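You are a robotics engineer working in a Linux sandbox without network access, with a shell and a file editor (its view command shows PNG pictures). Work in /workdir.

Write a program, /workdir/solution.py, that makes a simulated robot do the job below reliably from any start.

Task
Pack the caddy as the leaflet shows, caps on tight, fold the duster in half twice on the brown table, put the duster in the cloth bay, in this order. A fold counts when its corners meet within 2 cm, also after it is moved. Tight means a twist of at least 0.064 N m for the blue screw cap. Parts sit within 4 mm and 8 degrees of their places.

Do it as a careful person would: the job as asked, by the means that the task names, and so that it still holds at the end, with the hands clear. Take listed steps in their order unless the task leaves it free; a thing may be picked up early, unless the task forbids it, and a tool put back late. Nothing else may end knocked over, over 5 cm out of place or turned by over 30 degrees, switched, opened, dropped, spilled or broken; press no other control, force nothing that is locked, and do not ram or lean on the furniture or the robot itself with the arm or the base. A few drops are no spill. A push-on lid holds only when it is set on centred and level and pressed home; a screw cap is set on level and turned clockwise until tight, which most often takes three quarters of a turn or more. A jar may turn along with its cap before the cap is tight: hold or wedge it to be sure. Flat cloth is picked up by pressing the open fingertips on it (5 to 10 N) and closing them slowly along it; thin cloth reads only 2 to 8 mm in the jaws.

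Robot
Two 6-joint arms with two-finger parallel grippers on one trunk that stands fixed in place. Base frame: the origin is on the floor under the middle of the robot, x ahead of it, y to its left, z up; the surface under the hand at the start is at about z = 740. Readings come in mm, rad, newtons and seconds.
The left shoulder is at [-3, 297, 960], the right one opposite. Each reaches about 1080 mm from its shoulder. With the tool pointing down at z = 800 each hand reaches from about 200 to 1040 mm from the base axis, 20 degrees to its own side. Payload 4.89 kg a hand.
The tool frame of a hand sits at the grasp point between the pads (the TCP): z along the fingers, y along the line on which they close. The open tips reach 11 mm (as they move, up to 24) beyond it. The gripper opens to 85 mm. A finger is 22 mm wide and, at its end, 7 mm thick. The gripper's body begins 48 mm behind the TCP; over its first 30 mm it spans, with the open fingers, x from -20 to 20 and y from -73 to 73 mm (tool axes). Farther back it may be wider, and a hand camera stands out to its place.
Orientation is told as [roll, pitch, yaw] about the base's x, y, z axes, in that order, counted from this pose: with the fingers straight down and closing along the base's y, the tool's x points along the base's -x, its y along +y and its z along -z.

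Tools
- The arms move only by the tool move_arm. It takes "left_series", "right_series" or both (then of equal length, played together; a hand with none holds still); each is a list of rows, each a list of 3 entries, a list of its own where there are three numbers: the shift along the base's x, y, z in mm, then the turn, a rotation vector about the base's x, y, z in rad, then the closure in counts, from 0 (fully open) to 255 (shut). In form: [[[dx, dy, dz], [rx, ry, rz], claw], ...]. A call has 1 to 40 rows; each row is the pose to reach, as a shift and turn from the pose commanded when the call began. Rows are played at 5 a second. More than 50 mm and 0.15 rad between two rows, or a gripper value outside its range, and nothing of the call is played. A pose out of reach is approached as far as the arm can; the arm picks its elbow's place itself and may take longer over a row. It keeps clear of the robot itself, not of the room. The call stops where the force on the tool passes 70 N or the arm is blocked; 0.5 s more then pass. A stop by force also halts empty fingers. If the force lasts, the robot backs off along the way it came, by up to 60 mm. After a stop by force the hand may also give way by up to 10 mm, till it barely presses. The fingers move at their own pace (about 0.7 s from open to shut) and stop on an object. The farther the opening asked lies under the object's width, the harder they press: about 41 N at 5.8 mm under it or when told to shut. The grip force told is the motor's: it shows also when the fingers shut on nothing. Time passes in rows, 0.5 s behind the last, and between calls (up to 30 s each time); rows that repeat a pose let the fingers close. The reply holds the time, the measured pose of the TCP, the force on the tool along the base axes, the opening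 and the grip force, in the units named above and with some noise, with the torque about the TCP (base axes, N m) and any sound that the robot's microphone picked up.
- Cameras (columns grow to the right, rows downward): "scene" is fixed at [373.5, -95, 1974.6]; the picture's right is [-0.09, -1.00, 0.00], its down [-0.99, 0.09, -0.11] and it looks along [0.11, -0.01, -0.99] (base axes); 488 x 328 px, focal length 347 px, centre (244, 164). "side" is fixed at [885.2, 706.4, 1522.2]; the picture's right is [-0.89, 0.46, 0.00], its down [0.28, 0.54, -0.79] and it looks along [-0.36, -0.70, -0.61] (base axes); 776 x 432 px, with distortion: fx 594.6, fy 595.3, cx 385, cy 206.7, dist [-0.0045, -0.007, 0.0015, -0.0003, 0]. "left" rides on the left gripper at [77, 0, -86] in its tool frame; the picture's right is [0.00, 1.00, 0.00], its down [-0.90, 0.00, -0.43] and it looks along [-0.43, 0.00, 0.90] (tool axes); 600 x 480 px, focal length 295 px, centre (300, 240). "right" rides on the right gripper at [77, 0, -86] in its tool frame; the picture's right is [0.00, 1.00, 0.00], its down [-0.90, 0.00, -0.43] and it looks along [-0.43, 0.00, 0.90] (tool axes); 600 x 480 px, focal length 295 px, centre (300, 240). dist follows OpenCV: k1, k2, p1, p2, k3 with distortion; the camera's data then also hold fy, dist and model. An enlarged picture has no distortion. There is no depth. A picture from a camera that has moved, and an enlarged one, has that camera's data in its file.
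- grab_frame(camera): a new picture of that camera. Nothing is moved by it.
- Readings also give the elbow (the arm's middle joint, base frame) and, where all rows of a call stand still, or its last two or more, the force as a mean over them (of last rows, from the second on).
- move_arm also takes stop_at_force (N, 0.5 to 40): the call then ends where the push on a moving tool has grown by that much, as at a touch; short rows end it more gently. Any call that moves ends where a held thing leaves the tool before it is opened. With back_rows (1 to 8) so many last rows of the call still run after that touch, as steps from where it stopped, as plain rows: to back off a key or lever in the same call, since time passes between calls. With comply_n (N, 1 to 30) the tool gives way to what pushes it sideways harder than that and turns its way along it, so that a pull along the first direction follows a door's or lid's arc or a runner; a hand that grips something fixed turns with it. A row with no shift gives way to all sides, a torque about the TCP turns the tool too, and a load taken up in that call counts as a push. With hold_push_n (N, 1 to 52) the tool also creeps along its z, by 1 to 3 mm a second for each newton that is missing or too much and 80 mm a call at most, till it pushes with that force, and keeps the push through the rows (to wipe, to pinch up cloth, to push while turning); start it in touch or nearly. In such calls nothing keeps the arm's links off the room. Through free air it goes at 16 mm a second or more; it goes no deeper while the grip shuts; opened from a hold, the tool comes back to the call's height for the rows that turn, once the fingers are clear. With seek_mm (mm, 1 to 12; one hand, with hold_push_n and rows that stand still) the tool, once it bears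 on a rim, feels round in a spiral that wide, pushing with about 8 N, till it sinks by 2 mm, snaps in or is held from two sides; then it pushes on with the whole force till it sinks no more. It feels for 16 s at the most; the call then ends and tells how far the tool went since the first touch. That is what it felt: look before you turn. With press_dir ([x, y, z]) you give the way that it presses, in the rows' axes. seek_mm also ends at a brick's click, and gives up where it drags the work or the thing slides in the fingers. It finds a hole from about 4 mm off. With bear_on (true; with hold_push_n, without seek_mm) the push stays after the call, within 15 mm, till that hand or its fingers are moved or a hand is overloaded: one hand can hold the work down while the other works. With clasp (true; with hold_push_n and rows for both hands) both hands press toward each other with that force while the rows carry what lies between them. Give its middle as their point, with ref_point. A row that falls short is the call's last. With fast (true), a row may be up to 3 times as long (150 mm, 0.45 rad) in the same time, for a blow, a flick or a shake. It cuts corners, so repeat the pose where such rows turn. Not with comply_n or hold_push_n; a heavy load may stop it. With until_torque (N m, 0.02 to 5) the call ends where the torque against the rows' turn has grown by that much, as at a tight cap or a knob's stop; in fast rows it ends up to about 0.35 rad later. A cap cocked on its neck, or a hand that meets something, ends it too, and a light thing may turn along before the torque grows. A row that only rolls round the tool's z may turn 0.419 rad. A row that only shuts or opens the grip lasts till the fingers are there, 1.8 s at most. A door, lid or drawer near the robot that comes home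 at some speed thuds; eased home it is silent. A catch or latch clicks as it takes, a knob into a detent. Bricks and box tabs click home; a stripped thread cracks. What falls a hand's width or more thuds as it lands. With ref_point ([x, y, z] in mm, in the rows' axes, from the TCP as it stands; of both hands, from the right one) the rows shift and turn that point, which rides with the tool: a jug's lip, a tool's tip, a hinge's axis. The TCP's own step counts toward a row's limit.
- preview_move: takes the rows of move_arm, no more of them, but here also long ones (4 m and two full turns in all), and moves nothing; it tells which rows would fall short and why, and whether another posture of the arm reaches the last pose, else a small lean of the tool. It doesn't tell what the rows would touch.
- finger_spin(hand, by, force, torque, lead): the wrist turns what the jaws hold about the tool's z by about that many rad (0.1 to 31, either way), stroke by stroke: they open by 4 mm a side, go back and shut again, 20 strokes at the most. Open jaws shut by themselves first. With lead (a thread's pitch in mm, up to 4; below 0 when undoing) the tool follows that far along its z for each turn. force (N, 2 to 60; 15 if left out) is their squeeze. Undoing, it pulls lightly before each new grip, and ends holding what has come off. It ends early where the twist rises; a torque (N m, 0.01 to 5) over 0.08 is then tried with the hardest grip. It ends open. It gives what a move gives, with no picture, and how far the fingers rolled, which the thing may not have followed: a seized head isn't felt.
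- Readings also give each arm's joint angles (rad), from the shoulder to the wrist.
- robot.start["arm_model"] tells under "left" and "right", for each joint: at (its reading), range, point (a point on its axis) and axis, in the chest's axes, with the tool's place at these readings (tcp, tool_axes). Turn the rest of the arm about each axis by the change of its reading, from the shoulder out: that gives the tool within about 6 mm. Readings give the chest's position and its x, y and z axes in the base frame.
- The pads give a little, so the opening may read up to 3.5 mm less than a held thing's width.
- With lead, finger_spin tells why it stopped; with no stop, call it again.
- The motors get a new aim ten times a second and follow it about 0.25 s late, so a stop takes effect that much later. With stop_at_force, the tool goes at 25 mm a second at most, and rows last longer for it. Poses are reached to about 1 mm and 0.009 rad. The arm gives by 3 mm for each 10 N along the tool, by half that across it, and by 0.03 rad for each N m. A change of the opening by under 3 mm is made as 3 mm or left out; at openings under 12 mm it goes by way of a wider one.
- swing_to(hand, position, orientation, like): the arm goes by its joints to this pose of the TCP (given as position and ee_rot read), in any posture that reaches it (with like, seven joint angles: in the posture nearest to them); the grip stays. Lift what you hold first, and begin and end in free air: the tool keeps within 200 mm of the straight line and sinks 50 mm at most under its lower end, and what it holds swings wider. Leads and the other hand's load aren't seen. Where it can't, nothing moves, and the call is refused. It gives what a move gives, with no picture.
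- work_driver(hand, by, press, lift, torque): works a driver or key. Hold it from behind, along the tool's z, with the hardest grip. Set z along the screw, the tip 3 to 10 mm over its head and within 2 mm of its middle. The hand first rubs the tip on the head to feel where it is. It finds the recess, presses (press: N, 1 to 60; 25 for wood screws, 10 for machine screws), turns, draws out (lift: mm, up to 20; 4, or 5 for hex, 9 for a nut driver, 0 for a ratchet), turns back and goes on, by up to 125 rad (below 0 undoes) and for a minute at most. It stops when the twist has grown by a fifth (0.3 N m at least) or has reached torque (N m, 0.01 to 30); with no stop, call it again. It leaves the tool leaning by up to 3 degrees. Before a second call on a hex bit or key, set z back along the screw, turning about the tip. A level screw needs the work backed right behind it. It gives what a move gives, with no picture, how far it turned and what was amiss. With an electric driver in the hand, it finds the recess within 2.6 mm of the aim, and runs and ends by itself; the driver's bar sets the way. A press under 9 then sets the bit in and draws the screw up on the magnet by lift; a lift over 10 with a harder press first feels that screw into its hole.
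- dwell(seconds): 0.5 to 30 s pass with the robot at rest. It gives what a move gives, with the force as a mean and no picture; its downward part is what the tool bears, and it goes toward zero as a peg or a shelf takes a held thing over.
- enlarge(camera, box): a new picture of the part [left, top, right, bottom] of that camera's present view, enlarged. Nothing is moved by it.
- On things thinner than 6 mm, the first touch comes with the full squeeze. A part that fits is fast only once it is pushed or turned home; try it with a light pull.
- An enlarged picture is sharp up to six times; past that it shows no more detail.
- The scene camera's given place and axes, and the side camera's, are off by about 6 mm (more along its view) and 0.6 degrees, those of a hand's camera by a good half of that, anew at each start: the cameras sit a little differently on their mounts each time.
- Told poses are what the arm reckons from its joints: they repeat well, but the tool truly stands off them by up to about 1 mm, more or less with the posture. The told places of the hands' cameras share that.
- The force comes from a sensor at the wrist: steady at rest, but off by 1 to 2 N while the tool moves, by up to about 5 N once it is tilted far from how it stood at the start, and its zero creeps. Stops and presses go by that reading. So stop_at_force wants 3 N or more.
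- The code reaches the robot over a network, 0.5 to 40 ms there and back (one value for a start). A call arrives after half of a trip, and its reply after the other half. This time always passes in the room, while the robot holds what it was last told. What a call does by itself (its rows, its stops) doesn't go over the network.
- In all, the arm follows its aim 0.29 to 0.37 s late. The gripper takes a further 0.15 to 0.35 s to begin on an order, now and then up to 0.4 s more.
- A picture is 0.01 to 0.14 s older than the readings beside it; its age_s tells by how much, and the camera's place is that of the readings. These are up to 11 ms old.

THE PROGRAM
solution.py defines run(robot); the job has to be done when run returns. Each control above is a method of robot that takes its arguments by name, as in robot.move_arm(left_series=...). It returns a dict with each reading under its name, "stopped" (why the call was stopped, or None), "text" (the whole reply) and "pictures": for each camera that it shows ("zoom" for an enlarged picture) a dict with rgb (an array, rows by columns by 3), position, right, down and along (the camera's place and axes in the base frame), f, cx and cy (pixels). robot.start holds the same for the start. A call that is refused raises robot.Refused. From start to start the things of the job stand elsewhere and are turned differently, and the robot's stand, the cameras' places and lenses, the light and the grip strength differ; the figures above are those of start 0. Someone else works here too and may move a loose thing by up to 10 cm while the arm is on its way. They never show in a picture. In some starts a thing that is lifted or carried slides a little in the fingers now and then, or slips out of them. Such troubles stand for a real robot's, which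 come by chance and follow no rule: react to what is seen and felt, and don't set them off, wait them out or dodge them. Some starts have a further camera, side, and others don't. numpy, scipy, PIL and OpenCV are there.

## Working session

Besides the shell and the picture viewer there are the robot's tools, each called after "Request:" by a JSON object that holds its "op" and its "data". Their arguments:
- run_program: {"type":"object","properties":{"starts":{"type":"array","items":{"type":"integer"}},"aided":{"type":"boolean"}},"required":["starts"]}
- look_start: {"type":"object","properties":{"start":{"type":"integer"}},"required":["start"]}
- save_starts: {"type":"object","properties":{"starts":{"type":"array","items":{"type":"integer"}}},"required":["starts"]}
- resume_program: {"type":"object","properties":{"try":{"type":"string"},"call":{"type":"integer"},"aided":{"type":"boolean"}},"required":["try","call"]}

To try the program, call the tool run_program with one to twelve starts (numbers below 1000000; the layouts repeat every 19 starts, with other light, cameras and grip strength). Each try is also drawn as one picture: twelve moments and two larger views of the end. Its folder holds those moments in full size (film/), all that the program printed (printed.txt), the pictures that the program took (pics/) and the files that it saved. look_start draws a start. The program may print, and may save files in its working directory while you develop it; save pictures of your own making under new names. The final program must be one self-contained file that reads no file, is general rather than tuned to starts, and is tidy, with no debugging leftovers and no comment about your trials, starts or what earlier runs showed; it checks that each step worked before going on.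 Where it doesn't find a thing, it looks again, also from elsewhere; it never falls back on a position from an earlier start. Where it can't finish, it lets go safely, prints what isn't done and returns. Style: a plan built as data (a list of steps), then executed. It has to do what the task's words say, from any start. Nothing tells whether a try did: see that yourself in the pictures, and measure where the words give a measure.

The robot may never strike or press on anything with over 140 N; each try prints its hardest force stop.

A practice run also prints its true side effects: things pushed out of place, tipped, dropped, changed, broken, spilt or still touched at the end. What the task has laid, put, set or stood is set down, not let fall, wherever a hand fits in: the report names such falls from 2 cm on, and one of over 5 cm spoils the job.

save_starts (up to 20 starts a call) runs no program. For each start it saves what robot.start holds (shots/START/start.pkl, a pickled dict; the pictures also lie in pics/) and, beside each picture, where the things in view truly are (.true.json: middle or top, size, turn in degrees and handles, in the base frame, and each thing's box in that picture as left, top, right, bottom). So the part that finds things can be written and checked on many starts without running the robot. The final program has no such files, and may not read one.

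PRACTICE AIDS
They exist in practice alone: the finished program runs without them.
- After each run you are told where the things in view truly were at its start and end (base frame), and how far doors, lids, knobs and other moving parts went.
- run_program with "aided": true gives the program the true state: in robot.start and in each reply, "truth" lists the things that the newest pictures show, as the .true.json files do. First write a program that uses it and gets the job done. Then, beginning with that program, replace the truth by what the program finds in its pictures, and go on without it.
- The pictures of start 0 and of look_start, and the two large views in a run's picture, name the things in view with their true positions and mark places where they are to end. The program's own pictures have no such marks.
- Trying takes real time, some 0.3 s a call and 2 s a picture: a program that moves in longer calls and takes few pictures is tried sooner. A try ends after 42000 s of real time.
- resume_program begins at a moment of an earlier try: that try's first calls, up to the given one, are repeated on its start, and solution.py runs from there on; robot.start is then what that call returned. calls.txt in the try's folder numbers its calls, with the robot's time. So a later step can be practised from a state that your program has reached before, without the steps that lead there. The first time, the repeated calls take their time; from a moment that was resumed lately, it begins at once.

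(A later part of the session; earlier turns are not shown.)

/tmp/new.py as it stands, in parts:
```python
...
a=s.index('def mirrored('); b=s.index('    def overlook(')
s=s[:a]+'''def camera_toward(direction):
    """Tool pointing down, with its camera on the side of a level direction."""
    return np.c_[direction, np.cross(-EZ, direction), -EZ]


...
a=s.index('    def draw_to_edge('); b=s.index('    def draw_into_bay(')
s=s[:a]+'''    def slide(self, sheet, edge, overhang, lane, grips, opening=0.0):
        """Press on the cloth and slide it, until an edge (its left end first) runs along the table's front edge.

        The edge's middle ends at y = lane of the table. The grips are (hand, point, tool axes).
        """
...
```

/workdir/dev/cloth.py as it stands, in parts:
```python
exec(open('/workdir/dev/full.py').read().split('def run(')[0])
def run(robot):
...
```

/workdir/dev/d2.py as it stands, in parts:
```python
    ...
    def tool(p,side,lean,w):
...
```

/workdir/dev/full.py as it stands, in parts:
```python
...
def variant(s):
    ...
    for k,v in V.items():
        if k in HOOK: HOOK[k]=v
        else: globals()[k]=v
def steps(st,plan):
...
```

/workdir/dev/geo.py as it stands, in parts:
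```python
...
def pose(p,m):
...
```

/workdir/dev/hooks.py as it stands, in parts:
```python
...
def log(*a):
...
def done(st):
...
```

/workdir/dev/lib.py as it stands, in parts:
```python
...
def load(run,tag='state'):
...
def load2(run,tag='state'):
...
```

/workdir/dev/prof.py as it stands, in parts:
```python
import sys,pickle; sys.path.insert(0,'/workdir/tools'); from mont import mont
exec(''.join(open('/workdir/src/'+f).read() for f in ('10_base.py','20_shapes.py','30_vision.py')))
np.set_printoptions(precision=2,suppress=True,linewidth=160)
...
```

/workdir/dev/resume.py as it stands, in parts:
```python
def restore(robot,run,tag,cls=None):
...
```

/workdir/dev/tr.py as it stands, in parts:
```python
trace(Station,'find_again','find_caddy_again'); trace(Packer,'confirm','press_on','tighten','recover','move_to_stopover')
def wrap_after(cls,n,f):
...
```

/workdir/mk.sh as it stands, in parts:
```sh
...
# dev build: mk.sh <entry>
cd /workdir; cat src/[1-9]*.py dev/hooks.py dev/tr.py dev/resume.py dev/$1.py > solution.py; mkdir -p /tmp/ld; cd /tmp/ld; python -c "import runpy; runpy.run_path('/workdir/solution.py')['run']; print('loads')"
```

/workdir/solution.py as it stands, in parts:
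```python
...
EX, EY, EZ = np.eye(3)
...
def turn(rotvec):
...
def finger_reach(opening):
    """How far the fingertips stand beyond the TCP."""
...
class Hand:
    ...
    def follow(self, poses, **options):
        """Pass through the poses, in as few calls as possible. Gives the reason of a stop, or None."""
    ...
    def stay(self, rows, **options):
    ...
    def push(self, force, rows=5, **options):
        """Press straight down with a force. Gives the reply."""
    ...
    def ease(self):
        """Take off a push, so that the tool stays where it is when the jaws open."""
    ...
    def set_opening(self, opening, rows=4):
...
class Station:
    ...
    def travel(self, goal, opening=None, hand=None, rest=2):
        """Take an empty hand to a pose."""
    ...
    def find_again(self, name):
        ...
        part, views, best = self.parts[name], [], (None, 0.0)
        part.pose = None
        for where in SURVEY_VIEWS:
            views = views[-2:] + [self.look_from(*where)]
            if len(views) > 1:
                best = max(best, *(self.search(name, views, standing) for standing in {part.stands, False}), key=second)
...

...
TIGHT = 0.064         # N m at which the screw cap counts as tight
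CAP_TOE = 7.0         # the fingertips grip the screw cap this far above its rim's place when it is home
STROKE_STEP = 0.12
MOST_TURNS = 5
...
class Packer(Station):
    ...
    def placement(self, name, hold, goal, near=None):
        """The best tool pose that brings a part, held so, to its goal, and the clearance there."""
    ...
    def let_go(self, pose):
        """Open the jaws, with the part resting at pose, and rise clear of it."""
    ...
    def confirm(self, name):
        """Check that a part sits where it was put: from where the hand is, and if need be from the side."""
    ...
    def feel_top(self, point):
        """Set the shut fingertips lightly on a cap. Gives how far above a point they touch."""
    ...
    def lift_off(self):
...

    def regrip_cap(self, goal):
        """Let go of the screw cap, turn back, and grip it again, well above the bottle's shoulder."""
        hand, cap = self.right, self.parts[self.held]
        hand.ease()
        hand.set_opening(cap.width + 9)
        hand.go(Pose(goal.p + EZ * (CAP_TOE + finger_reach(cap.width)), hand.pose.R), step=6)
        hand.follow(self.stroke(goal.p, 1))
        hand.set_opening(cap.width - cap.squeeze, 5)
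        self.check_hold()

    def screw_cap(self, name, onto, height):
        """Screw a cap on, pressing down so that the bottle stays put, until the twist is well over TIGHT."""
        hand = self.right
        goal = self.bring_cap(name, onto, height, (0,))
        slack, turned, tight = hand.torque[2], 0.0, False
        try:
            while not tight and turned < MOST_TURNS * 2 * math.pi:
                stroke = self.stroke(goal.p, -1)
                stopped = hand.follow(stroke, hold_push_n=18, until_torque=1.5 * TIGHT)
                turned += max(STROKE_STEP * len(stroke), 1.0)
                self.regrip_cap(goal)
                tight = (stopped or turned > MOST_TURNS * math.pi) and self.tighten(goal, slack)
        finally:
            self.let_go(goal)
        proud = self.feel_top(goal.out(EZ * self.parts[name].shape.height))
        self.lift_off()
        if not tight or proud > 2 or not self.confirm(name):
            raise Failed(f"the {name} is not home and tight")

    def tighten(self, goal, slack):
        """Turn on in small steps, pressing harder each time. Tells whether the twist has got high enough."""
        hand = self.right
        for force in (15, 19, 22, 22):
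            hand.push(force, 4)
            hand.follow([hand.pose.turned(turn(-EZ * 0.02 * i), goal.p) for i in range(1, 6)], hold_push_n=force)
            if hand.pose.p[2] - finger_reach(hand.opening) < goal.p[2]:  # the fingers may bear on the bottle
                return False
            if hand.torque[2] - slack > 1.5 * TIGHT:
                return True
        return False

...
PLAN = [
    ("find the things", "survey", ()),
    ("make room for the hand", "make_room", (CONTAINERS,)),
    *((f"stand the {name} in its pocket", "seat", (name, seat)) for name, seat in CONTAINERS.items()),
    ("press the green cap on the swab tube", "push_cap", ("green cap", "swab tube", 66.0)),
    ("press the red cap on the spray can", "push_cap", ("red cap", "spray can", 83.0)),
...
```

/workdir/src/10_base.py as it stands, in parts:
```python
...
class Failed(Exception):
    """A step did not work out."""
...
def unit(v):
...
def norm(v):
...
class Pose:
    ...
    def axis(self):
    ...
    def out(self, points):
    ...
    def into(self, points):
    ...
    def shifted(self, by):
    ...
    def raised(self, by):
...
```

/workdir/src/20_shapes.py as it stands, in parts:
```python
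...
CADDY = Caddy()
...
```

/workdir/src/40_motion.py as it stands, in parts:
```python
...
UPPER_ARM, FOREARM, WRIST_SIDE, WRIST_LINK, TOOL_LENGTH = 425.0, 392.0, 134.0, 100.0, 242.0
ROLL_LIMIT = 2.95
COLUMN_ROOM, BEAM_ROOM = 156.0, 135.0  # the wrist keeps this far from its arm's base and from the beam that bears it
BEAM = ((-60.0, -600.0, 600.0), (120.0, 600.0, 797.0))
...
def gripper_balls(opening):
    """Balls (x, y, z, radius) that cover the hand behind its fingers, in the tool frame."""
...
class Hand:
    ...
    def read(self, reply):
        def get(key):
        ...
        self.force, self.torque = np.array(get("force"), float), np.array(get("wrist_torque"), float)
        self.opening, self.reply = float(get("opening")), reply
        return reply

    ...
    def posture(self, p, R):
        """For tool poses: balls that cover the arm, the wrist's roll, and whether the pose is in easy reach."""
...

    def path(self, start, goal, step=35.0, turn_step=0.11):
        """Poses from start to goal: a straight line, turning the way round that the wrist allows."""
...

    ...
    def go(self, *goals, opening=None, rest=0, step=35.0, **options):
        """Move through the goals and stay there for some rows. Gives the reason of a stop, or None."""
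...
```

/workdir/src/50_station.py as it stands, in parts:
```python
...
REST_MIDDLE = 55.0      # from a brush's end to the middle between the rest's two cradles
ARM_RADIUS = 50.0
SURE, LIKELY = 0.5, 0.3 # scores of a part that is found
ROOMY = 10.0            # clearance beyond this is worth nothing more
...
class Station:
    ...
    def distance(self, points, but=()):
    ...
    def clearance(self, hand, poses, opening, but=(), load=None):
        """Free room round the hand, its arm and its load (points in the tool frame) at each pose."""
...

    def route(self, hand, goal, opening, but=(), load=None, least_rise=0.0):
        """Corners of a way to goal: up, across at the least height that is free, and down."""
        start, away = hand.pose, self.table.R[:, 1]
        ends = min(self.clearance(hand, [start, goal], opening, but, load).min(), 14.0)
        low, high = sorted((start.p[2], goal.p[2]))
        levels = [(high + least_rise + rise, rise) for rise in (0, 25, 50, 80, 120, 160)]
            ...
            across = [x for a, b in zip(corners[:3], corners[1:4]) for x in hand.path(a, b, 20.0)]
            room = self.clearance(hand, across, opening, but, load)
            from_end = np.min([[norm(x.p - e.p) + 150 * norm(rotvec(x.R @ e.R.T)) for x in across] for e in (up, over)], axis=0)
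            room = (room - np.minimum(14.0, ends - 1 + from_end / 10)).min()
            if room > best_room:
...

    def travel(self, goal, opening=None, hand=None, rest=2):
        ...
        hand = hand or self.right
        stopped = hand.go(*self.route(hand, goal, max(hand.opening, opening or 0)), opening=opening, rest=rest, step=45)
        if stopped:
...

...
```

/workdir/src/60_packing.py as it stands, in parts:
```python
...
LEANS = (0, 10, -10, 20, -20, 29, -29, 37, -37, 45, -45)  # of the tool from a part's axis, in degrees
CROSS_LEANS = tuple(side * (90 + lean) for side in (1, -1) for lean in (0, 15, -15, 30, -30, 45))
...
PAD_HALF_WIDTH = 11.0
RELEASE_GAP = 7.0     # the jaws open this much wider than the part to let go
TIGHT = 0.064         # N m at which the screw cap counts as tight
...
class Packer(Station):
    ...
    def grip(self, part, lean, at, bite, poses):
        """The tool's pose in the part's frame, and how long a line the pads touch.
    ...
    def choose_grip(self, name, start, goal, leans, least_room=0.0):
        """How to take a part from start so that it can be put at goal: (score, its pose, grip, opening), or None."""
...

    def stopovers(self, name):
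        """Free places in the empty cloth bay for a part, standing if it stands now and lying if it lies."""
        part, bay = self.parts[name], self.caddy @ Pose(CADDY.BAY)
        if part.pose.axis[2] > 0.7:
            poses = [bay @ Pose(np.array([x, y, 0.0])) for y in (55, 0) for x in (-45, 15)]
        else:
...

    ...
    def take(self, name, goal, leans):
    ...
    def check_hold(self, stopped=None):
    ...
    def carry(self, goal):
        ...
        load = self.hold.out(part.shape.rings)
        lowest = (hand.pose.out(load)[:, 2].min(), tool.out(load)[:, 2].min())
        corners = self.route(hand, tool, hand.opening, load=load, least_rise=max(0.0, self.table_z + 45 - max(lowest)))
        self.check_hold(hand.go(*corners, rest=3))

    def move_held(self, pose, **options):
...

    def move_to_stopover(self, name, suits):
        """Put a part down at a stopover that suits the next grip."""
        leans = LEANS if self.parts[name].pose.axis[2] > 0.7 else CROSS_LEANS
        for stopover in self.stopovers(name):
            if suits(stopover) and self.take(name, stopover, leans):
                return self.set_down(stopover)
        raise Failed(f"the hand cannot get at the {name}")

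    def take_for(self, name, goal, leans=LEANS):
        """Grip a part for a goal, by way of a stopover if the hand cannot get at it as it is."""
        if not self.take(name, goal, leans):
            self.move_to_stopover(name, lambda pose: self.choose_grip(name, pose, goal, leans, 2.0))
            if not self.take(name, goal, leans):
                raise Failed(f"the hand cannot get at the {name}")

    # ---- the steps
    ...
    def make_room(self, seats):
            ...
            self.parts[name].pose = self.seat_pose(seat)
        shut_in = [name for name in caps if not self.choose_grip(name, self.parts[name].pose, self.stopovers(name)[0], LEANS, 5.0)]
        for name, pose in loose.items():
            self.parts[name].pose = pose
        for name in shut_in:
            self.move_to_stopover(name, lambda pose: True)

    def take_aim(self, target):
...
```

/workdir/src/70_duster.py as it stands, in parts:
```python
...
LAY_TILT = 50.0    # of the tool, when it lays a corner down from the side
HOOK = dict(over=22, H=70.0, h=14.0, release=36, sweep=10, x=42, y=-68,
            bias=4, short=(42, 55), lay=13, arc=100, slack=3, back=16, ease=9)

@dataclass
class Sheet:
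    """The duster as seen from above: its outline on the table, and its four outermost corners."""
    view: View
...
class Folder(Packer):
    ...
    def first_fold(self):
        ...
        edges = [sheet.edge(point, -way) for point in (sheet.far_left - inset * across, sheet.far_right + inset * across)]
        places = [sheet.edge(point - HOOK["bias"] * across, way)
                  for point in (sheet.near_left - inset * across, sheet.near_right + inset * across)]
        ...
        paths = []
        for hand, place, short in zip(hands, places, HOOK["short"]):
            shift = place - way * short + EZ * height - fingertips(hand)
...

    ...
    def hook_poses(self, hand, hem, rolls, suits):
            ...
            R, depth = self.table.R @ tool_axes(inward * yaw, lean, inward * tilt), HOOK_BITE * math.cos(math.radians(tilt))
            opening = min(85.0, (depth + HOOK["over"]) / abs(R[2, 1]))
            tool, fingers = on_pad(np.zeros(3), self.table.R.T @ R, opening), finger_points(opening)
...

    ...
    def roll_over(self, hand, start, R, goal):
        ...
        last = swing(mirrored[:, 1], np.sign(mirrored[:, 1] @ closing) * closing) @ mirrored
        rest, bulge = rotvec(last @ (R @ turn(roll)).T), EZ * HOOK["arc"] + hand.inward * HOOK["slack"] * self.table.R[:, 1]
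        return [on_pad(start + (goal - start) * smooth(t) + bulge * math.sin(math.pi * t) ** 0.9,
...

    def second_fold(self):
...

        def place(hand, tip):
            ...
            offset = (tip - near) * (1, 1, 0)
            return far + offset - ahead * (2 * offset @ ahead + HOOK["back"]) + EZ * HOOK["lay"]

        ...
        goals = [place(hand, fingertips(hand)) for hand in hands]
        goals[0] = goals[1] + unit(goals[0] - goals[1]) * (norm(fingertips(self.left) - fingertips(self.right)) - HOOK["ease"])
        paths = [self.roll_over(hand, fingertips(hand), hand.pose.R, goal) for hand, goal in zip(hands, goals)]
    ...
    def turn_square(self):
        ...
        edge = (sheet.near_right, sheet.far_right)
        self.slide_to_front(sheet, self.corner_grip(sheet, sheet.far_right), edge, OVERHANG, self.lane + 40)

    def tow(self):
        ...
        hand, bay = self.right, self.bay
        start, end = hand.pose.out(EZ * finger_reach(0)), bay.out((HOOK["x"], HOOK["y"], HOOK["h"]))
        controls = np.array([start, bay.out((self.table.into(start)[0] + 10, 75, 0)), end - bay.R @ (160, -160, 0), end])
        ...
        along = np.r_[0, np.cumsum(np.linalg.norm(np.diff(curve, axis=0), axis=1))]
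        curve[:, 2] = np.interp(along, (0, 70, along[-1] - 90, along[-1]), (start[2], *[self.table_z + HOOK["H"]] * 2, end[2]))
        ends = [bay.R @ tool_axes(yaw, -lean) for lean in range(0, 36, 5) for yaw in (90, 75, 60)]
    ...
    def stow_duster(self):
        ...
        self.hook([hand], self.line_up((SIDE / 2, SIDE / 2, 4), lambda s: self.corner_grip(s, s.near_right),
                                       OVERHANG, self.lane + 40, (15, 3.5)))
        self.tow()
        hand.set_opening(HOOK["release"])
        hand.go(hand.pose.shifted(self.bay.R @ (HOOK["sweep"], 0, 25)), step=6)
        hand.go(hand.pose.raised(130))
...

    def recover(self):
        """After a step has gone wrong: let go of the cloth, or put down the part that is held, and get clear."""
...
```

```bash
cd /workdir && grep "\] Y\|CRASH\|Error" runs/051_start31/log.txt | sed 's/  */ /g; s/\.00//g' | cut -c1-190
```

```text
[1 348s] Y start cap -66 bottle -114 rel 48 capz 836 tilt 1 1 tool [ 689.3 -576.7 849.8] F [-0.1 -0.3 1. ] Tz 00 grip 19.90 w 23.50 caddy [759.0, -510.0]
[3 349s] Y told 12 cap -66 bottle -114 rel 48 capz 836 tilt 1 1 tool [ 689. -577. 850.] F [1.3 0.3 0.6] Tz 0.010 grip 19.60 w 23.50 caddy [759.0, -510.0]
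[5 351s] Y told 6 cap -66 bottle -114 rel 48 capz 836 tilt 1 1 tool [ 689. -577. 850.] F [1.4 0.5 0.4] Tz 0.010 grip 19.70 w 23.50 caddy [759.0, -510.0]
[7 353s] Y told 0 cap -66 bottle -114 rel 48 capz 836 tilt 1 1 tool [ 689. -577. 850.] F [1.4 0.7 0.7] Tz 0.010 grip 19.60 w 23.50 caddy [759.0, -510.0]
[8 356s] Y left shut 20.60
[11 364s] Y stroke 20 cap 156 bottle -115 rel 271 capz 835 tilt 0 0 tool [ 689.8 -577.1 848.6] F [-0.7 -1.5 7.8] Tz 00 grip 19.90 w 23.50 caddy [759.0, -510.0]
[18 380s] Y regrip cap 156 bottle -115 rel 271 capz 835 tilt 1 1 tool [ 690.3 -576.9 849.7] F [0. 0.6 0.2] Tz 0.010 grip 24.50 w 24.50 caddy [759.0, -510.0]
[22 392s] Y stroke 41 cap -130 bottle -118 rel 348 capz 833 tilt 0 0 tool [ 689.6 -576.5 847.1] F [-1.5 -0.4 10.6] Tz 00 grip 25 w 24 caddy [759.0, -510.0]
[29 408s] Y regrip cap -130 bottle -118 rel 348 capz 833 tilt 0 0 tool [ 689.4 -576.6 849.8] F [-0.5 1.2 -0.7] Tz -0.010 grip 25 w 24.50 caddy [759.0, -510.0]
[33 421s] Y stroke 41 cap -54 bottle -122 rel 68 capz 831 tilt 1 0 tool [ 690. -577.8 847.1] F [1.3 0.6 7.4] Tz 0.040 grip 24.50 w 24.50 caddy [759.0, -510.0]
[40 438s] Y regrip cap -55 bottle -123 rel 68 capz 831 tilt 0 0 tool [ 690.3 -576.4 850. ] F [0. 0.9 0.4] Tz 00 grip 24.40 w 24.70 caddy [759.0, -510.0]
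[43 441s] Y stroke 41 cap -62 bottle -122 rel 60 capz 831 tilt 0 0 tool [ 690.2 -576.1 849.7] F [-0.6 -0.8 0.9] Tz -0.030 grip 24.20 w 24.70 caddy [759.0, -510.0]
[48 447s] Y regrip cap -62 bottle -122 rel 60 capz 831 tilt 0 0 tool [ 689.5 -576.9 849.9] F [-0.4 0.4 -0.8] Tz 00 grip 24.60 w 24 caddy [759.0, -510.0]
[51 450s] Y wedged 3 cap -62 bottle -121 rel 59 capz 831 tilt 2 2 tool [ 691.1 -579.1 850.1] F [-2. 1.4 5.9] Tz 00 grip 24 w 24 caddy [759.0, -510.0]
[53 452s] Y s3 cap -67 bottle -126 rel 59 capz 831 tilt 1 1 tool [ 691.3 -578.9 850. ] F [-1.6 1.4 5.6] Tz 0.040 grip 25.50 w 24 caddy [759.0, -510.0]
[55 454s] Y s3 cap -73 bottle -129 rel 56 capz 831 tilt 1 1 tool [ 691.5 -578.8 850. ] F [-1.5 1.5 5.9] Tz 0.080 grip 24.50 w 24 caddy [759.0, -510.0]
[57 455s] Y s3 cap -78 bottle -132 rel 54 capz 831 tilt 2 2 tool [ 691.1 -579.2 850. ] F [-0.1 1.5 6. ] Tz 0.050 grip 24.80 w 24 caddy [759.0, -510.0]
[64 465s] Y regrip cap -78 bottle -132 rel 54 capz 831 tilt 1 1 tool [ 689.9 -576.9 850.1] F [-0.1 -0.5 -0.8] Tz -0.010 grip 24.30 w 24.70 caddy [759.0, -510.0]
[67 468s] Y wedged 5 cap -78 bottle -132 rel 54 capz 831 tilt 3 3 tool [ 691.9 -580.7 850.6] F [-1.5 2.2 6.2] Tz -0.020 grip 24.70 w 24.70 caddy [759.0, -510.0]
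[69 470s] Y s5 cap -82 bottle -136 rel 54 capz 831 tilt 3 3 tool [ 691.9 -581.1 850.5] F [-1. 0.8 5.2] Tz 0.050 grip 24.30 w 24.70 caddy [759.0, -510.0]
[71 471s] Y s5 cap -84 bottle -138 rel 54 capz 831 tilt 3 3 tool [ 692.5 -581.2 850.2] F [-2.2 2.2 5.1] Tz 0.040 grip 24.40 w 24.70 caddy [759.0, -510.0]
[73 473s] Y s5 cap -84 bottle -138 rel 54 capz 831 tilt 3 3 tool [ 692.1 -581.2 849.7] F [-1.8 0.7 4.6] Tz -0.020 grip 24.80 w 24.50 caddy [759.0, -510.0]
[80 483s] Y regrip cap -83 bottle -137 rel 54 capz 831 tilt 1 1 tool [ 688.6 -576.8 850.3] F [-0.1 0.7 -0.2] Tz 00 grip 25.10 w 24.70 caddy [759.0, -510.0]
[83 486s] Y wedged 7 cap -84 bottle -138 rel 54 capz 831 tilt 4 4 tool [ 692.4 -581.8 850.6] F [-2.1 4. 7.8] Tz 0.040 grip 24.60 w 24.70 caddy [759.0, -510.0]
[85 488s] Y s7 cap -90 bottle -142 rel 52 capz 832 tilt 5 5 tool [ 693. -582.2 850.6] F [-2.9 1.8 5.9] Tz 0.040 grip 24.60 w 24.70 caddy [759.0, -510.0]
[87 490s] Y s7 cap -95 bottle -145 rel 50 capz 832 tilt 5 5 tool [ 692.8 -581.9 850.6] F [-2. 1.3 6. ] Tz 0.070 grip 25 w 24.70 caddy [759.0, -510.0]
[89 491s] Y s7 cap -101 bottle -149 rel 48 capz 832 tilt 5 5 tool [ 692. -581.8 850.4] F [-2.8 1.8 5.4] Tz 0.070 grip 24.70 w 24.70 caddy [759.0, -510.0]
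[96 501s] Y regrip cap -102 bottle -150 rel 48 capz 831 tilt 1 1 tool [ 689.6 -577.1 850.9] F [-0.6 -0.1 -0.5] Tz 00 grip 24.70 w 24 caddy [759.0, -510.0]
```

```bash
cd /workdir && grep -l "left the tool" runs/*/log.txt | while read f; do r=$(dirname $f); grep -h -B1 -A8 "slipped out" $f | grep "held \|left the tool\|find_again\|FAILED the.*slipped" | sed 's/  */ /g; s/the held thing left the tool; the commanded pose is now the measured one/LEFT/' | cut -c1-170 | sed "s|^|$(basename $r) |"; done | head -70
```

```text
012_start11 [264 538s] move_arm {} -> stopped in row 7 (right hand): LEFT [ 754.3 -285.3 895.5] F [-0.4 1.6 -2.2] Tz -0.12 w 6.50
012_start11 [264 538s] FAILED the blue brush slipped out of the jaws
012_start11 [273 558s] find_again blue brush -> None true [768.0, -274.0, 755.0] t89 
012_start11 [282 576s] fit_held 2 [-1.15 0.29 1.15] 0.3deg 0.92
012_start11 [282 576s] held blue brush w 13.70 tool P([ 756.1 -286.1 773.1] ax [ 0.51 0.49 -0.71]) hold P([48.6 0.29 74.72] ax [-0.71 0. -0.7 ]) err [0.58 0.65 0.33] t89
012_start11 [284 584s] fit_held 0 [ 0.02 -0.2 0.01] 0.0deg 0.79
012_start2 [93 198s] move_arm {} -> stopped in row 14 (right hand): LEFT [ 533.1 -409.4 869.4] F [ 0.9 -0.2 1.1] Tz 0.01 w 29.70
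012_start2 [93 198s] FAILED the dropper bottle slipped out of the jaws
012_start2 [101 212s] find_again dropper bottle -> None true [435.0, -332.0, 759.0] t90 (2.0s)
012_start2 [109 225s] fit_held 2 [-0.48 0.67 2.13] 1.7deg 0.72
012_start2 [109 225s] held dropper bottle w 36.40 tool P([ 435.9 -331.1 773.3] ax [ 0. -0. -1.]) hold P([-44.9 0.67 14.57] ax [ 1. 0. -0.]) err [ 1.05 0.51 -0.18] t90
012_start2 [111 229s] fit_held 0 [-0.19 0.27 -0.03] 0.0deg 0.64
028_start1 [243 520s] move_arm {} -> stopped in row 7 (right hand): LEFT [ 426.2 -410.4 838.6] F [0.7 0.2 0.4] Tz 0.01 w 5.20
028_start1 [243 520s] FAILED the blue brush slipped out of the jaws
028_start1 [251 537s] find_again blue brush -> None true [379.0, -446.0, 759.0] t90 
028_start1 [259 551s] fit_held 2 [ 0.11 -0.64 -1.15] 0.8deg 0.97
028_start1 [259 551s] held blue brush w 14.10 tool P([ 377.1 -431.6 777.2] ax [ 0. -0. -1.]) hold P([55.49 -0.64 18.83] ax [-1. 0. 0.01]) err [-1.27 -0.21 -0.91] t90
028_start1 [261 557s] fit_held 0 [-0.12 0.05 0. ] 0.0deg 0.88
028_start3 [108 256s] move_arm {} -> stopped in row 5 (right hand): LEFT [ 585.9 -334.4 885.8] F [-0.4 0.5 0.2] Tz 0.00 w 36.60
028_start3 [108 256s] FAILED the spray can slipped out of the jaws
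028_start3 [116 270s] find_again spray can -> None true [584.0, -335.0, 793.0] t0 
028_start3 [124 284s] fit_held 2 [-0.22 0.22 -0.05] 0.0deg 0.73
028_start3 [124 284s] held spray can w 43.70 tool P([ 581.2 -331.6 815.4] ax [ 0.26 -0.22 -0.94]) hold P([21.53 0.22 72.91] ax [-0.34 0. -0.94]) err [-0.24 -0.31 -0.49] t0
028_start3 [125 286s] move_arm {} -> stopped in row 5 (right hand): LEFT [ 586.8 -343.9 885.2] F [ 0. -0.4 0.2] Tz 0.00 w 36.30
028_start3 [125 286s] FAILED the spray can slipped out of the jaws
028_start3 [133 300s] find_again spray can -> None true [584.0, -335.0, 793.0] t0 
028_start3 [141 314s] fit_held 2 [-0.13 -0.29 -0.1 ] 0.0deg 0.74
028_start3 [141 314s] held spray can w 43.70 tool P([ 581.3 -332.1 815.4] ax [ 0.27 -0.22 -0.94]) hold P([22.67 -0.29 72.53] ax [-0.35 -0. -0.94]) err [ 0.11 0.09 -0.49] t0
028_start3 [143 319s] fit_held 0 [-0.01 0.46 -0.04] 0.0deg 0.66
028_start3 [301 639s] move_arm {} -> stopped in row 5 (right hand): LEFT [ 495.4 -488.4 838.9] F [-1. -0.2 -0.2] Tz -0.01 w 6.70
028_start3 [301 639s] FAILED the blue brush slipped out of the jaws
028_start3 [309 655s] find_again blue brush -> None true [487.0, -497.0, 759.0] t90 
028_start3 [317 671s] fit_held 2 [-0.45 0.39 -0.16] 0.4deg 0.98
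028_start3 [317 671s] held blue brush w 13.70 tool P([ 486.5 -482.9 777.8] ax [-0.01 0. -1. ]) hold P([55.13 0.39 19.39] ax [-1. 0. -0.]) err [-0.12 0.27 -0.49] t90
028_start3 [319 676s] fit_held 0 [ 0.04 0.21 -0. ] 0.0deg 0.97
028_start8 [103 239s] move_arm {'hold_push_n': 10, 'press_dir': [0, 0, -1], 'seek_mm': 4} -> stopped in row 5 (right hand): LEFT ['the right tool went since the first touch: [0.6, -
028_start8 [103 239s] FAILED the dust blower slipped out of the jaws
028_start8 [112 255s] find_again dust blower -> None true [786.0, -496.0, 796.0] t66 
028_start8 [122 273s] move_arm {} -> stopped in row 5 (right hand): LEFT [ 767.3 -476.7 820.7] F [0.7 0.4 3.7] Tz -0.04 w 42.80
028_start8 [123 273s] held dust blower w 42.80 tool P([ 767.3 -476.7 820.7] ax [ 0.26 -0.22 -0.94]) hold P([15.66 0.48 55.23] ax [-0.34 0. -0.94]) err [-18.31 14.12 24.44] t66
028_start8 [124 275s] FAILED the dust blower slipped out of the jaws
028_start8 [136 298s] fit_held 2 [-0.31 0.74 0.07] 0.1deg 0.66
028_start8 [136 298s] held spray can w 43.60 tool P([ 594.9 -313. 815.8] ax [ 0.26 -0.22 -0.94]) hold P([21.51 0.74 73.41] ax [-0.34 -0. -0.94]) err [ 0.82 0.54 -0.56] t0
028_start8 [138 302s] fit_held 0 [ 0. -0.07 0.02] 0.0deg 0.66
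028_start8 [138 302s] fit_held 4 [ 1.09 0.05 -0.4 ] 0.5deg 0.69
028_start8 [230 466s] move_arm {} -> stopped in row 11 (right hand): LEFT ['heard: thud'] [ 561.2 -439.1 876.7] F [-0.8 0.1 0.3] Tz 0.00 w 14.80
028_start8 [230 466s] FAILED the blue cap slipped out of the jaws
028_start8 [238 479s] find_again blue cap -> None true [496.0, -412.0, 750.0] t0 
028_start8 [246 490s] fit_held 2 [-0.22 0.61 0.11] 0.1deg 0.94
028_start8 [246 490s] held blue cap w 24.80 tool P([ 496.8 -411.8 766.3] ax [ 0. -0.01 -1. ]) hold P([ 0.03 0.61 26.86] ax [-0. -0. -1.]) err [ 1.13 0.63 -1.07] t0
028_start8 [248 494s] fit_held 0 [-0.03 -0.1 -0.05] 0.0deg 0.88
049_start21 [236 504s] move_arm {} -> stopped in row 7 (right hand): LEFT ['heard: thud'] [ 605.7 -288.3 895.8] F [0. 4.9 1.1] Tz -0.32 w 6.10
049_start21 [236 504s] FAILED the blue brush slipped out of the jaws 
049_start21 [245 523s] find_again blue brush -> None true [621.0, -279.0, 755.0] t89 (1.0s)
049_start21 [253 541s] held blue brush w 13.70 tool P([ 610. -291.5 772.1] ax [ 0.49 0.5 -0.71]) hold P([48.68 0. 74.24] ax [-0.71 -0. -0.7 ]) err [-0.28 -0.44 -1.44] t89
049_start21 [255 548s] held blue brush w 13.70 tool P([ 672. -390.1 894.7] ax [ 0.24 -0.66 -0.71]) hold P([48.66 0.53 74.34] ax [-0.71 -0. -0.7 ]) err [ 0.8 -0.25 -0.3 ] t1
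049_start23 [185 401s] move_arm {} -> stopped in row 5 (right hand): LEFT ['heard: thud'] [ 537.9 -439.2 835.8] F [-0.1 -0.5 0.3] Tz 0.00 w 5.50
049_start23 [185 401s] FAILED the black brush slipped out of the jaws 
049_start23 [193 417s] find_again black brush -> None true [530.0, -452.0, 759.0] t90 (1.8s)
049_start23 [200 432s] held black brush w 13.50 tool P([ 530. -436.9 777.8] ax [-0. 0.01 -1. ]) hold P([55.06 0. 20.03] ax [-1. -0. -0.01]) err [ 0.06 0.3 -0.85] t90
049_start23 [202 437s] held black brush w 13.50 tool P([ 776.8 -264. 791.7] ax [ 0. 0. -1.]) hold P([55.06 -0.54 20.05] ax [-1. -0. -0.01]) err [ 0.89 -0.15 -0.94] t90
049_start24 [84 248s] move_arm {} -> stopped in row 7 (right hand): LEFT [ 454.8 -374.7 860.5] F [-0.5 -0.7 -0.4] Tz 0.00 w 36.70
049_start24 [84 248s] FAILED the spray can slipped out of the jaws 
049_start24 [92 262s] find_again spray can -> None true [411.0, -322.0, 793.0] t0 (1.7s)
049_start24 [99 277s] held spray can w 44.90 tool P([ 410.1 -321.3 815.6] ax [ 0.11 -0.13 -0.99]) hold P([11.03 0. 75.65] ax [-0.17 -0. -0.99]) err [ 0.38 -0.84 -0.82] t0
049_start24 [101 282s] held spray can w 44.90 tool P([ 589.9 -548.6 855.5] ax [ 0.11 -0.13 -0.99]) hold P([11.43 -0.35 75.62] ax [-0.18 -0. -0.98]) err [ 0.86 -0.31 -0.96] t0
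049_start27 [126 279s] move_arm {} -> stopped in row 13 (right hand): LEFT [ 606.7 -438.3 896.9] F [-0.3 -0.8 1.2] Tz 0.05 w 36.00
049_start27 [126 279s] FAILED the red cap slipped out of the jaws 
049_start27 [142 315s] find_again ['red cap'] RAISED Failed('the red cap was not found')
049_start27 [160 354s] find_again ['red cap'] RAISED Failed('the red cap was not found')
```

```bash
cd /workdir && python - <<'E'
import re
def sub(f,a,b,n=1):
    s=open(f).read(); assert s.count(a)>=1,(f,a); assert n!=1 or s.count(a)==1,(f,a,s.count(a)); open(f,'w').write(s.replace(a,b))
M,S,P,D='src/40_motion.py','src/50_station.py','src/60_packing.py','src/70_duster.py'
# --- the other hand as an obstacle
sub(S,"ARM_RADIUS = 50.0\n","")
sub(M,"ROLL_LIMIT = 2.95\n","ARM_RADIUS, ROLL_LIMIT = 50.0, 2.95\n")
sub(M,'''        self.opening, self.reply = float(get("opening")), reply
''','''        self.opening, self.grip_force, self.reply = float(get("opening")), float(get("grip_force")), reply
''')
sub(M,'''    def path(self, start, goal,''','''    def balls(self, poses, opening):
        """Centres (for each pose) and radii of balls that cover the gripper and the arm."""
        gripper = gripper_balls(opening)
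        arm = self.posture(np.array([x.p for x in poses]), np.array([x.R for x in poses]))[0]
        centres = np.concatenate([[x.out(gripper[:, :3]) for x in poses], arm], axis=1)
        return centres, np.r_[gripper[:, 3], np.full(arm.shape[1], ARM_RADIUS)]

    def gap_to(self, other, poses, opening):
        """Free room at each pose between this hand and the other one, where that is now."""
        (centres, radii), (others, sizes) = self.balls(poses, opening), other.balls([other.pose], other.opening)
        return (np.linalg.norm(centres[:, :, None] - others[0], axis=-1) - radii[:, None] - sizes).min(axis=(1, 2))

    def path(self, start, goal,''')
sub(S,'''    def route(self, hand, goal, opening, but=(), load=None, least_rise=0.0):
        """Corners of a way to goal: up, across at the least height that is free, and down."""
        start, away = hand.pose, self.table.R[:, 1]
        ends = min(self.clearance(hand, [start, goal], opening, but, load).min(), 14.0)
''','''    def route(self, hand, start, goal, opening, load=None, least_rise=0.0):
        """Corners of a way from start to goal: up, across at the least height that is free, and down."""
        other, away = self.left if hand is self.right else self.right, self.table.R[:, 1]

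        def room_at(poses):
            return np.minimum(self.clearance(hand, poses, opening, load=load), hand.gap_to(other, poses, opening) - 10)

        ends = min(room_at([start, goal]).min(), 14.0)
''')
sub(S,'''            room = self.clearance(hand, across, opening, but, load)
''','')
sub(S,"room = (room - np.minimum(14.0, ends - 1 + from_end / 10)).min()","room = (room_at(across) - np.minimum(14.0, ends - 1 + from_end / 10)).min()")
sub(S,"self.route(hand, goal, max(hand.opening, opening or 0))","self.route(hand, hand.pose, goal, max(hand.opening, opening or 0))")
# --- carrying low
sub(P,'''        lowest = (hand.pose.out(load)[:, 2].min(), tool.out(load)[:, 2].min())
        corners = self.route(hand, tool, hand.opening, load=load, least_rise=max(0.0, self.table_z + 45 - max(lowest)))
        self.check_hold(hand.go(*corners, rest=3))
''','''        lifts = [self.table_z + CARRY_HEIGHT - pose.out(load)[:, 2].min() for pose in (hand.pose, tool)]
        corners = self.low_stretch(hand.pose.raised(lifts[0]), tool, load) if lifts[0] > 0 > lifts[1] + 20 else []
        start = corners[-1] if corners else hand.pose
        corners += self.route(hand, start, tool, hand.opening, load, max(0.0, min(lifts)))
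        self.check_hold(hand.go(*corners, rest=3))

    def low_stretch(self, start, goal, load):
        """The part of the way to a high goal over which an upright load can stay low, so that it cannot fall far."""
        way = (goal.p - start.p) * (1, 1, 0)
        poses = [start.shifted(unit(way) * along) for along in np.arange(0, norm(way) + 1, 10)]
        free = int(np.argmin(np.r_[self.clearance(self.right, poses, self.right.opening, load=load) > 12, False]))
        return [start, poses[free - 4]] if free > 6 and (start @ self.hold).axis[2] > 0.7 else []
''')
sub(P,"RELEASE_GAP = 7.0 ","CARRY_HEIGHT = 45.0   # of a part's foot over the table: just clear of the brushes on their rest\nRELEASE_GAP = 7.0 ")
# --- stopovers
sub(P,'''    def stopovers(self, name):
        """Free places in the empty cloth bay for a part, standing if it stands now and lying if it lies."""
        part, bay = self.parts[name], self.caddy @ Pose(CADDY.BAY)
        if part.pose.axis[2] > 0.7:
''','''    def stopovers(self, name, standing):
        """Free places in the empty cloth bay for a part, standing or lying."""
        part, bay = self.parts[name], self.caddy @ Pose(CADDY.BAY)
        if standing:
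''')
sub(P,'''    def move_to_stopover(self, name, suits):
        """Put a part down at a stopover that suits the next grip."""
        leans = LEANS if self.parts[name].pose.axis[2] > 0.7 else CROSS_LEANS
        for stopover in self.stopovers(name):
            if suits(stopover) and self.take(name, stopover, leans):
                return self.set_down(stopover)
        raise Failed(f"the hand cannot get at the {name}")

    def take_for(self, name, goal, leans=LEANS):
        """Grip a part for a goal, by way of a stopover if the hand cannot get at it as it is."""
        if not self.take(name, goal, leans):
            self.move_to_stopover(name, lambda pose: self.choose_grip(name, pose, goal, leans, 2.0))
            if not self.take(name, goal, leans):
                raise Failed(f"the hand cannot get at the {name}")
''','''    def stop_over(self, name, standing, goal, next_leans):
        """Put a part down, standing or lying, at a stopover from which it can go on to a goal. Tells whether it could."""
        for stopover in self.stopovers(name, standing):
            if self.choose_grip(name, stopover, goal, next_leans, 2.0) and self.take(name, stopover, LEANS if standing else CROSS_LEANS):
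                self.set_down(stopover)
                return True
        return False

    def take_for(self, name, goal, leans=LEANS):
        """Grip a part for a goal, by way of stopovers if the hand cannot get at it as it is."""
        part = self.parts[name]
        for _ in range(3):
            if self.take(name, goal, leans):
                return
            if part.stands:  # stand it up; if that cannot be done where it lies, lay it where it can
                moved = (self.stop_over(name, True, goal, leans)
                         or any(self.stop_over(name, False, pose, LEANS) for pose in self.stopovers(name, True)))
            else:
                moved = self.stop_over(name, False, goal, leans)
            if not moved:
                break
        raise Failed(f"the hand cannot get at the {name}")
''')
sub(P,'''        shut_in = [name for name in caps if not self.choose_grip(name, self.parts[name].pose, self.stopovers(name)[0], LEANS, 5.0)]
''','''        shut_in = [name for name in caps if not self.choose_grip(name, self.parts[name].pose, self.stopovers(name, True)[0], LEANS, 5.0)]
''')
sub(P,'''            self.move_to_stopover(name, lambda pose: True)
''','''            stopover = self.stopovers(name, True)[0]
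            if self.take(name, stopover, LEANS):
                self.set_down(stopover)
''')
sub('dev/hooks.py',"'move_to_stopover'","'stop_over'") if "'move_to_stopover'" in open('dev/hooks.py').read() else sub('dev/tr.py',"'move_to_stopover'","'stop_over'")
E
cat > dev/k1.py <<'E'
exec(open('/workdir/dev/lib.py').read())
st=load2('049_start31','state_377'); 
for n in ('red cap',):
    p=st.parts[n]; print(p.pose.p,p.pose.axis, st.table.into(p.pose.p))
    goal=st.parts['spray can'].pose.raised(83)
    print('direct',st.choose_grip(n,p.pose,goal,LEANS) is not None)
    for standing in (True,False):
        for so in st.stopovers(n,standing):
            t=time.time(); a=st.choose_grip(n,p.pose,so,LEANS if standing else CROSS_LEANS); 
            b=st.choose_grip(n,so,goal if standing else st.stopovers(n,True)[0],LEANS,2.0)
            print(standing,st.bay.into(so.p),so.axis,a and round(a[0],1),b and round(b[0],1),round(time.time()-t,1))
for n in ('red cap','green cap','blue cap'):
    p=st.parts[n]
    for lean in (45,-45,37,90,135):
        so=st.stopovers(n,False)[1]; up=st.stopovers(n,True)[0]
        g,touch=st.grip(p,lean,p.grip_at,18,(so,up) if abs(lean)<50 else (so,so)); balls=gripper_balls(p.width)
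        print(n,lean,g.p,touch,(p.shape.distance(g.out(balls[:, :3])) - balls[:, 3]).min())
E
python dev/k1.py
```

```text
[ 580.45 -707.66  760.34] [0.86 0.51 0.  ] [-177.79 -198.36   22.  ]
direct False
True [-45.  55.   0.] [0. 0. 1.] None 17.6 1.2
True [15. 55.  0.] [0. 0. 1.] None 17.6 1.2
True [-45.   0.   0.] [0. 0. 1.] None 17.9 1.2
True [15. -0.  0.] [0. 0. 1.] None 17.9 1.1
False [19.45 19.45 22.  ] [-0.71 -0.71  0.  ] None 12.0 0.3
False [27.5  0.  22. ] [-1. -0.  0.] None 12.2 0.3
False [ 19.45 -19.45  22.  ] [-0.71  0.71  0.  ] None 12.3 0.4
False [  0.  -27.5  22. ] [-0.  1.  0.] None 12.4 0.3
False [-0.  27.5 22. ] [ 0. -1.  0.] None 8.3 0.4
False [-19.45  19.45  22.  ] [ 0.71 -0.71  0.  ] None 11.9 0.4
red cap 45 [10.28  0.   28.28] 24.0 15.946559518377143
red cap -45 [-10.28   0.    28.28] 24.0 15.946559518377143
red cap 37 [ 8.97  0.   29.91] 22.0 15.930698646226812
red cap 90 [ 8.92  0.   18.  ] 21.0 12.931765272977593
red cap 135 [10.28  0.    7.72] 26.0 12.135290212302944
green cap 45 [16.67  0.   26.67] 6.0 27.19441684635766
green cap -45 [-16.67   0.    26.67] 6.0 27.19441684635766
green cap 37 [13.29  0.   27.63] 8.0 26.454654764875585
green cap 90 [10.18  0.   10.  ] 16.0 14.80441152620633
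green cap 135 [11.17  0.   -1.17] 16.0 17.944374229135633
blue cap 45 [15.71  0.   27.71] 11.0 26.388706081959363
blue cap -45 [-15.71   0.    27.71] 11.0 26.388706081959363
blue cap 37 [12.73  0.   28.89] 12.0 25.168688426607652
blue cap 90 [13.48  0.   12.  ] 19.0 19.207911259897095
blue cap 135 [14.24  0.   -2.24] 17.0 21.512880593061926
```

```bash
cd /workdir && cat > tools/sub.py <<'E'
def sub(f,a,b):
    s=open(f).read(); assert s.count(a)==1,(f,a,s.count(a)); open(f,'w').write(s.replace(a,b))
def between(f,a,b,new):
    s=open(f).read(); assert s.count(a)==1,(f,a,s.count(a)); i=s.index(a); j=s.index(b,i); open(f,'w').write(s[:i]+new+s[j:])
B,H,V,M,S,P,D,L=['/workdir/src/'+x+'.py' for x in ('10_base','20_shapes','30_vision','40_motion','50_station','60_packing','70_duster','90_plan')]
E
python - <<'E'
exec(open('/workdir/tools/sub.py').read())
between(P,"    def regrip_cap(self, goal):","    def recover(self):",'''    def regrip_cap(self, goal):
        """Let go of the screw cap, turn back, and grip it again, well above the bottle's shoulder.

        Gives what the twist reads while there is none.
        """
        hand, cap = self.right, self.parts[self.held]
        hand.ease()
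        hand.set_opening(cap.width + 9)
        hand.go(Pose(goal.p + EZ * (CAP_TOE + finger_reach(cap.width)), hand.pose.R), step=6)
        hand.follow(self.stroke(goal.p, 1))
        slack = np.mean([hand.stay(1)["right_wrist_torque"][2] for _ in range(4)])
        hand.set_opening(0, 5)
        self.check_hold()
        return slack

    def screwing_push(self):
        """A push that keeps the bottle from turning along, yet lets the fingers keep their hold on the cap."""
        return float(np.clip(0.45 * self.right.grip_force, 8, 16))

    def screw_cap(self, name, onto, height):
        """Screw a cap on, pressing down so that the bottle stays put, until the twist is well over TIGHT."""
        hand, cap = self.right, self.parts[name]
        if cap.packed:  # it sits on the bottle already
            goal = cap.pose
            self.travel(self.placement(name, self.hold, goal)[0].raised(cap.shape.height + 20), cap.width + 9)
            self.held = name
            self.regrip_cap(goal)
        else:
            goal = self.bring_cap(name, onto, height, (0,))
        turned, tight = 0.0, False
        try:
            while not tight and turned < MOST_TURNS * 2 * math.pi:
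                stroke = self.stroke(goal.p, -1)
                hand.push(self.screwing_push(), 3)
                stopped = hand.follow(stroke, hold_push_n=self.screwing_push(), until_torque=1.2 * TIGHT)
                turned += 2.0 if stopped else max(STROKE_STEP * len(stroke), 2.0)
                slack = self.regrip_cap(goal)
                tight = (stopped or turned > MOST_TURNS * math.pi) and self.tighten(goal, slack)
        finally:
            self.let_go(goal)
            cap.packed = True
        proud = self.feel_top(goal.out(EZ * cap.shape.height))
        self.lift_off()
        if not tight or proud > 2 or not self.confirm(name):
            raise Failed(f"the {name} is not home and tight")

    def tighten(self, goal, slack):
        """Turn on in small steps. Tells whether the twist has stayed high enough over the last few."""
        hand, force, twists = self.right, self.screwing_push(), [0.0] * 3
        hand.push(force, 4)
        while len(twists) < 11 and np.mean(twists[-3:]) < 1.6 * TIGHT:
            hand.follow([hand.pose.turned(turn(-EZ * 0.02 * i), goal.p) for i in range(1, 6)], hold_push_n=force)
            if hand.pose.p[2] - finger_reach(hand.opening) < goal.p[2]:  # the fingers may bear on the bottle
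                break
            twists.append(hand.torque[2] - slack)
        return np.mean(twists[-3:]) > 1.2 * TIGHT

''')
sub(P,'''        part.pose = None
        return False

    def bring_cap''','''        part.pose, part.packed = None, False
        return False

    def bring_cap''')
# duster: named constants
between(D,"HOOK = dict(","\n\n@dataclass",'''FIRST_FOLD_SHORT = (42.0, 60.0)  # the left and the right pinch open this far short of the near edge, as the hem unrolls
TOW_HEIGHT = 70.0                # of the held corners on their way to the bay
TOW_END = (42.0, -68.0, 14.0)    # where they are let go, from the middle of the bay's floor
''')
s=open(D).read()
for a,b in [('HOOK["over"]','22'),('HOOK["bias"]','4'),('HOOK["short"]','FIRST_FOLD_SHORT'),('EZ * HOOK["arc"] + hand.inward * HOOK["slack"] *','100 * EZ + 3 * hand.inward *'),
            ('HOOK["back"]) + EZ * HOOK["lay"]','16) + 13 * EZ'),('HOOK["ease"]','9'),('(HOOK["x"], HOOK["y"], HOOK["h"])','TOW_END'),('HOOK["H"]','TOW_HEIGHT'),('HOOK["release"]','36'),('HOOK["sweep"]','10')]:
    assert a in s,a; s=s.replace(a,b)
assert 'HOOK[' not in s
s=s.replace("edge, OVERHANG, self.lane + 40)","edge, OVERHANG + 4, self.lane + 40)").replace("OVERHANG, self.lane + 40, (15, 3.5))","OVERHANG + 4, self.lane + 40, (15, 3.5))")
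open(D,'w').write(s)
sub('/workdir/dev/full.py',"""        if k in HOOK: HOOK[k]=v
        else: globals()[k]=v""","        globals()[k]=v")
E
grep -n "OVERHANG" src/70_duster.py; cat dev/tr.py | head -3
cat > dev/r1.py <<'E'
def run(robot):
    R,T=open('/workdir/dev/where').read().split()[:2]; lo,hi=map(int,open('/workdir/dev/where').read().split()[2:])
    st=restore(robot,R,T,Folder)
    f=f'/workdir/runs/{R}/{T.replace("state","duster")}.pkl'
    if os.path.exists(f): st.duster_at=pickle.load(open(f,'rb'))['duster_at']
    try: steps(st,PLAN[lo:hi])
    except Exception as e: log('CRASH',traceback.format_exc()); print('CRASH',repr(e)[:200])
    finally: done(st)
E
cat > mk2.sh <<'E'
#!/bin/bash
# resume build: mk2.sh run state lo hi [entry]
cd /workdir; echo "$1 $2 $3 $4" > dev/where; cat src/[1-9]*.py dev/hooks.py dev/tr.py dev/resume.py dev/full.py dev/${5:-r1}.py > solution.py; mkdir -p /tmp/ld; cd /tmp/ld; python -c "import runpy; g=runpy.run_path('/workdir/solution.py'); print('loads',[p[0] for p in g['PLAN'][$3:$4]])"
E
chmod +x mk2.sh; ./mk2.sh 049_start31 state_117 8 10
```

```text
7:OVERHANG = 18.0    # the duster's near edge is slid this far over the table's, so that a finger gets under its corners
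224:            aside = self.table.R[:, 0] * max(0.0, self.front - OVERHANG - 4 - nearest)
303:            self.slide_to_front(sheet, grips, (sheet.far_left, sheet.near_left), OVERHANG, self.lane)
357:        sheet = self.line_up((SIDE, SIDE / 2, 4), lambda s: self.two_grips(s.middle, -0.37 * s.ahead), OVERHANG, self.lane, (3.5, 3.5))
390:        self.slide_to_front(sheet, self.corner_grip(sheet, sheet.far_right), edge, OVERHANG + 4, self.lane + 40)
417:                                       OVERHANG + 4, self.lane + 40, (15, 3.5)))
trace(Station,'find_again','find_caddy_again'); trace(Packer,'confirm','press_on','tighten','recover','stop_over')
def wrap_after(cls,n,f):
    o=getattr(cls,n)
loads ['press the red cap on the spray can', 'screw the blue cap on the dropper bottle']
```

```bash
cd /workdir && sed -i 's/self.front - OVERHANG - 4 - nearest/self.front - OVERHANG - 7 - nearest/' src/70_duster.py && ./mk2.sh 049_start31 state_117 8 10
```

```text
loads ['press the red cap on the spray can', 'screw the blue cap on the dropper bottle']
```

Request:
{"op": "resume_program", "data": {"try": "049_start31", "call": 117, "aided": true}}

```text
start 31: the program ran to its end; ended at 558 s after 141 calls; force stops 0; side effects: none; picture: runs/052_start31/film.png
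truly, at the start (base frame, mm): dropper bottle middle [580.0, -298.0, 785.0], turned -116.0 degrees; red spray can middle [547.0, -405.0, 793.0], turned -128.0 degrees; dust blower middle [590.0, -515.0, 796.0], turned -100.0 degrees; polish jar middle [600.0, -629.0, 764.0], turned 131.0 degrees; swab tube middle [560.0, -739.0, 778.0], turned 141.0 degrees; soft dusting brush middle [481.0, -615.0, 759.0], turned 6.0 degrees; stiff flux brush middle [517.0, -611.0, 759.0], turned 6.0 degrees; blue screw cap middle [519.0, -305.0, 750.0], turned -83.0 degrees; red snap cap middle [492.0, -727.0, 755.0], turned -5.0 degrees; green push cap middle [498.0, -472.0, 748.0], turned -100.0 degrees; duster middle [683.0, -79.0, 741.0], its own corners [[513.0, 85.0, 742.0], [521.0, -238.0, 741.0], [844.0, -237.0, 741.0], [837.0, 86.0, 741.0]], 100% lying open; brown table top [794.0, -320.0, 740.0], turned -90.0 degrees; cloth bay top [759.0, -433.0, 746.0], turned -90.0 degrees; brush rest middle [498.0, -598.0, 749.0], turned -84.0 degrees; label middle [702.0, 225.0, 815.0], turned -90.0 degrees; wire reel middle [554.0, 245.0, 750.0], turned -90.0 degrees
truly, at the end (base frame, mm): dropper bottle middle [690.0, -579.0, 791.0], turned -148.0 degrees; red spray can middle [691.0, -650.0, 799.0], turned -127.0 degrees; dust blower middle [758.0, -578.0, 802.0], turned -101.0 degrees; polish jar middle [759.0, -649.0, 770.0], turned 121.0 degrees; swab tube middle [827.0, -650.0, 784.0], turned 143.0 degrees; soft dusting brush middle [481.0, -615.0, 759.0], turned 6.0 degrees; stiff flux brush middle [516.0, -611.0, 759.0], turned 4.0 degrees; blue screw cap middle [690.0, -579.0, 831.0], turned -118.0 degrees; red snap cap middle [731.0, -738.0, 762.0], turned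 76.0 degrees; green push cap middle [827.0, -650.0, 820.0], turned -105.0 degrees; duster middle [683.0, -79.0, 741.0], its own corners [[513.0, 85.0, 742.0], [521.0, -238.0, 741.0], [844.0, -237.0, 741.0], [837.0, 86.0, 741.0]], 100% lying open; brown table top [794.0, -320.0, 740.0], turned -90.0 degrees; cloth bay top [759.0, -433.0, 746.0], turned -90.0 degrees; teal caddy middle [759.0, -510.0, 766.0], turned -90.0 degrees; brush rest middle [497.0, -598.0, 749.0], turned -85.0 degrees; cleaning kit leaflet middle [982.0, -462.0, 873.0], turned -88.0 degrees
truly, parts that move: mailer front wall turns from 90 (shut) to 0 (open) degrees: 0 at the start, 0 to 0 on the way, 0 at the end; mailer right front ear turns from 90 (shut) to 0 (open) degrees: -0 at the start, -0 to -0 on the way, -0 at the end
FAILED press the red cap on the spray can the red cap slipped out of the jaws
FAILED press the red cap on the spray can the red cap is not home
FAILED press the red cap on the spray can the hand cannot get at the red cap
FAILED press the red cap on the spray can the hand cannot get at the red cap
```

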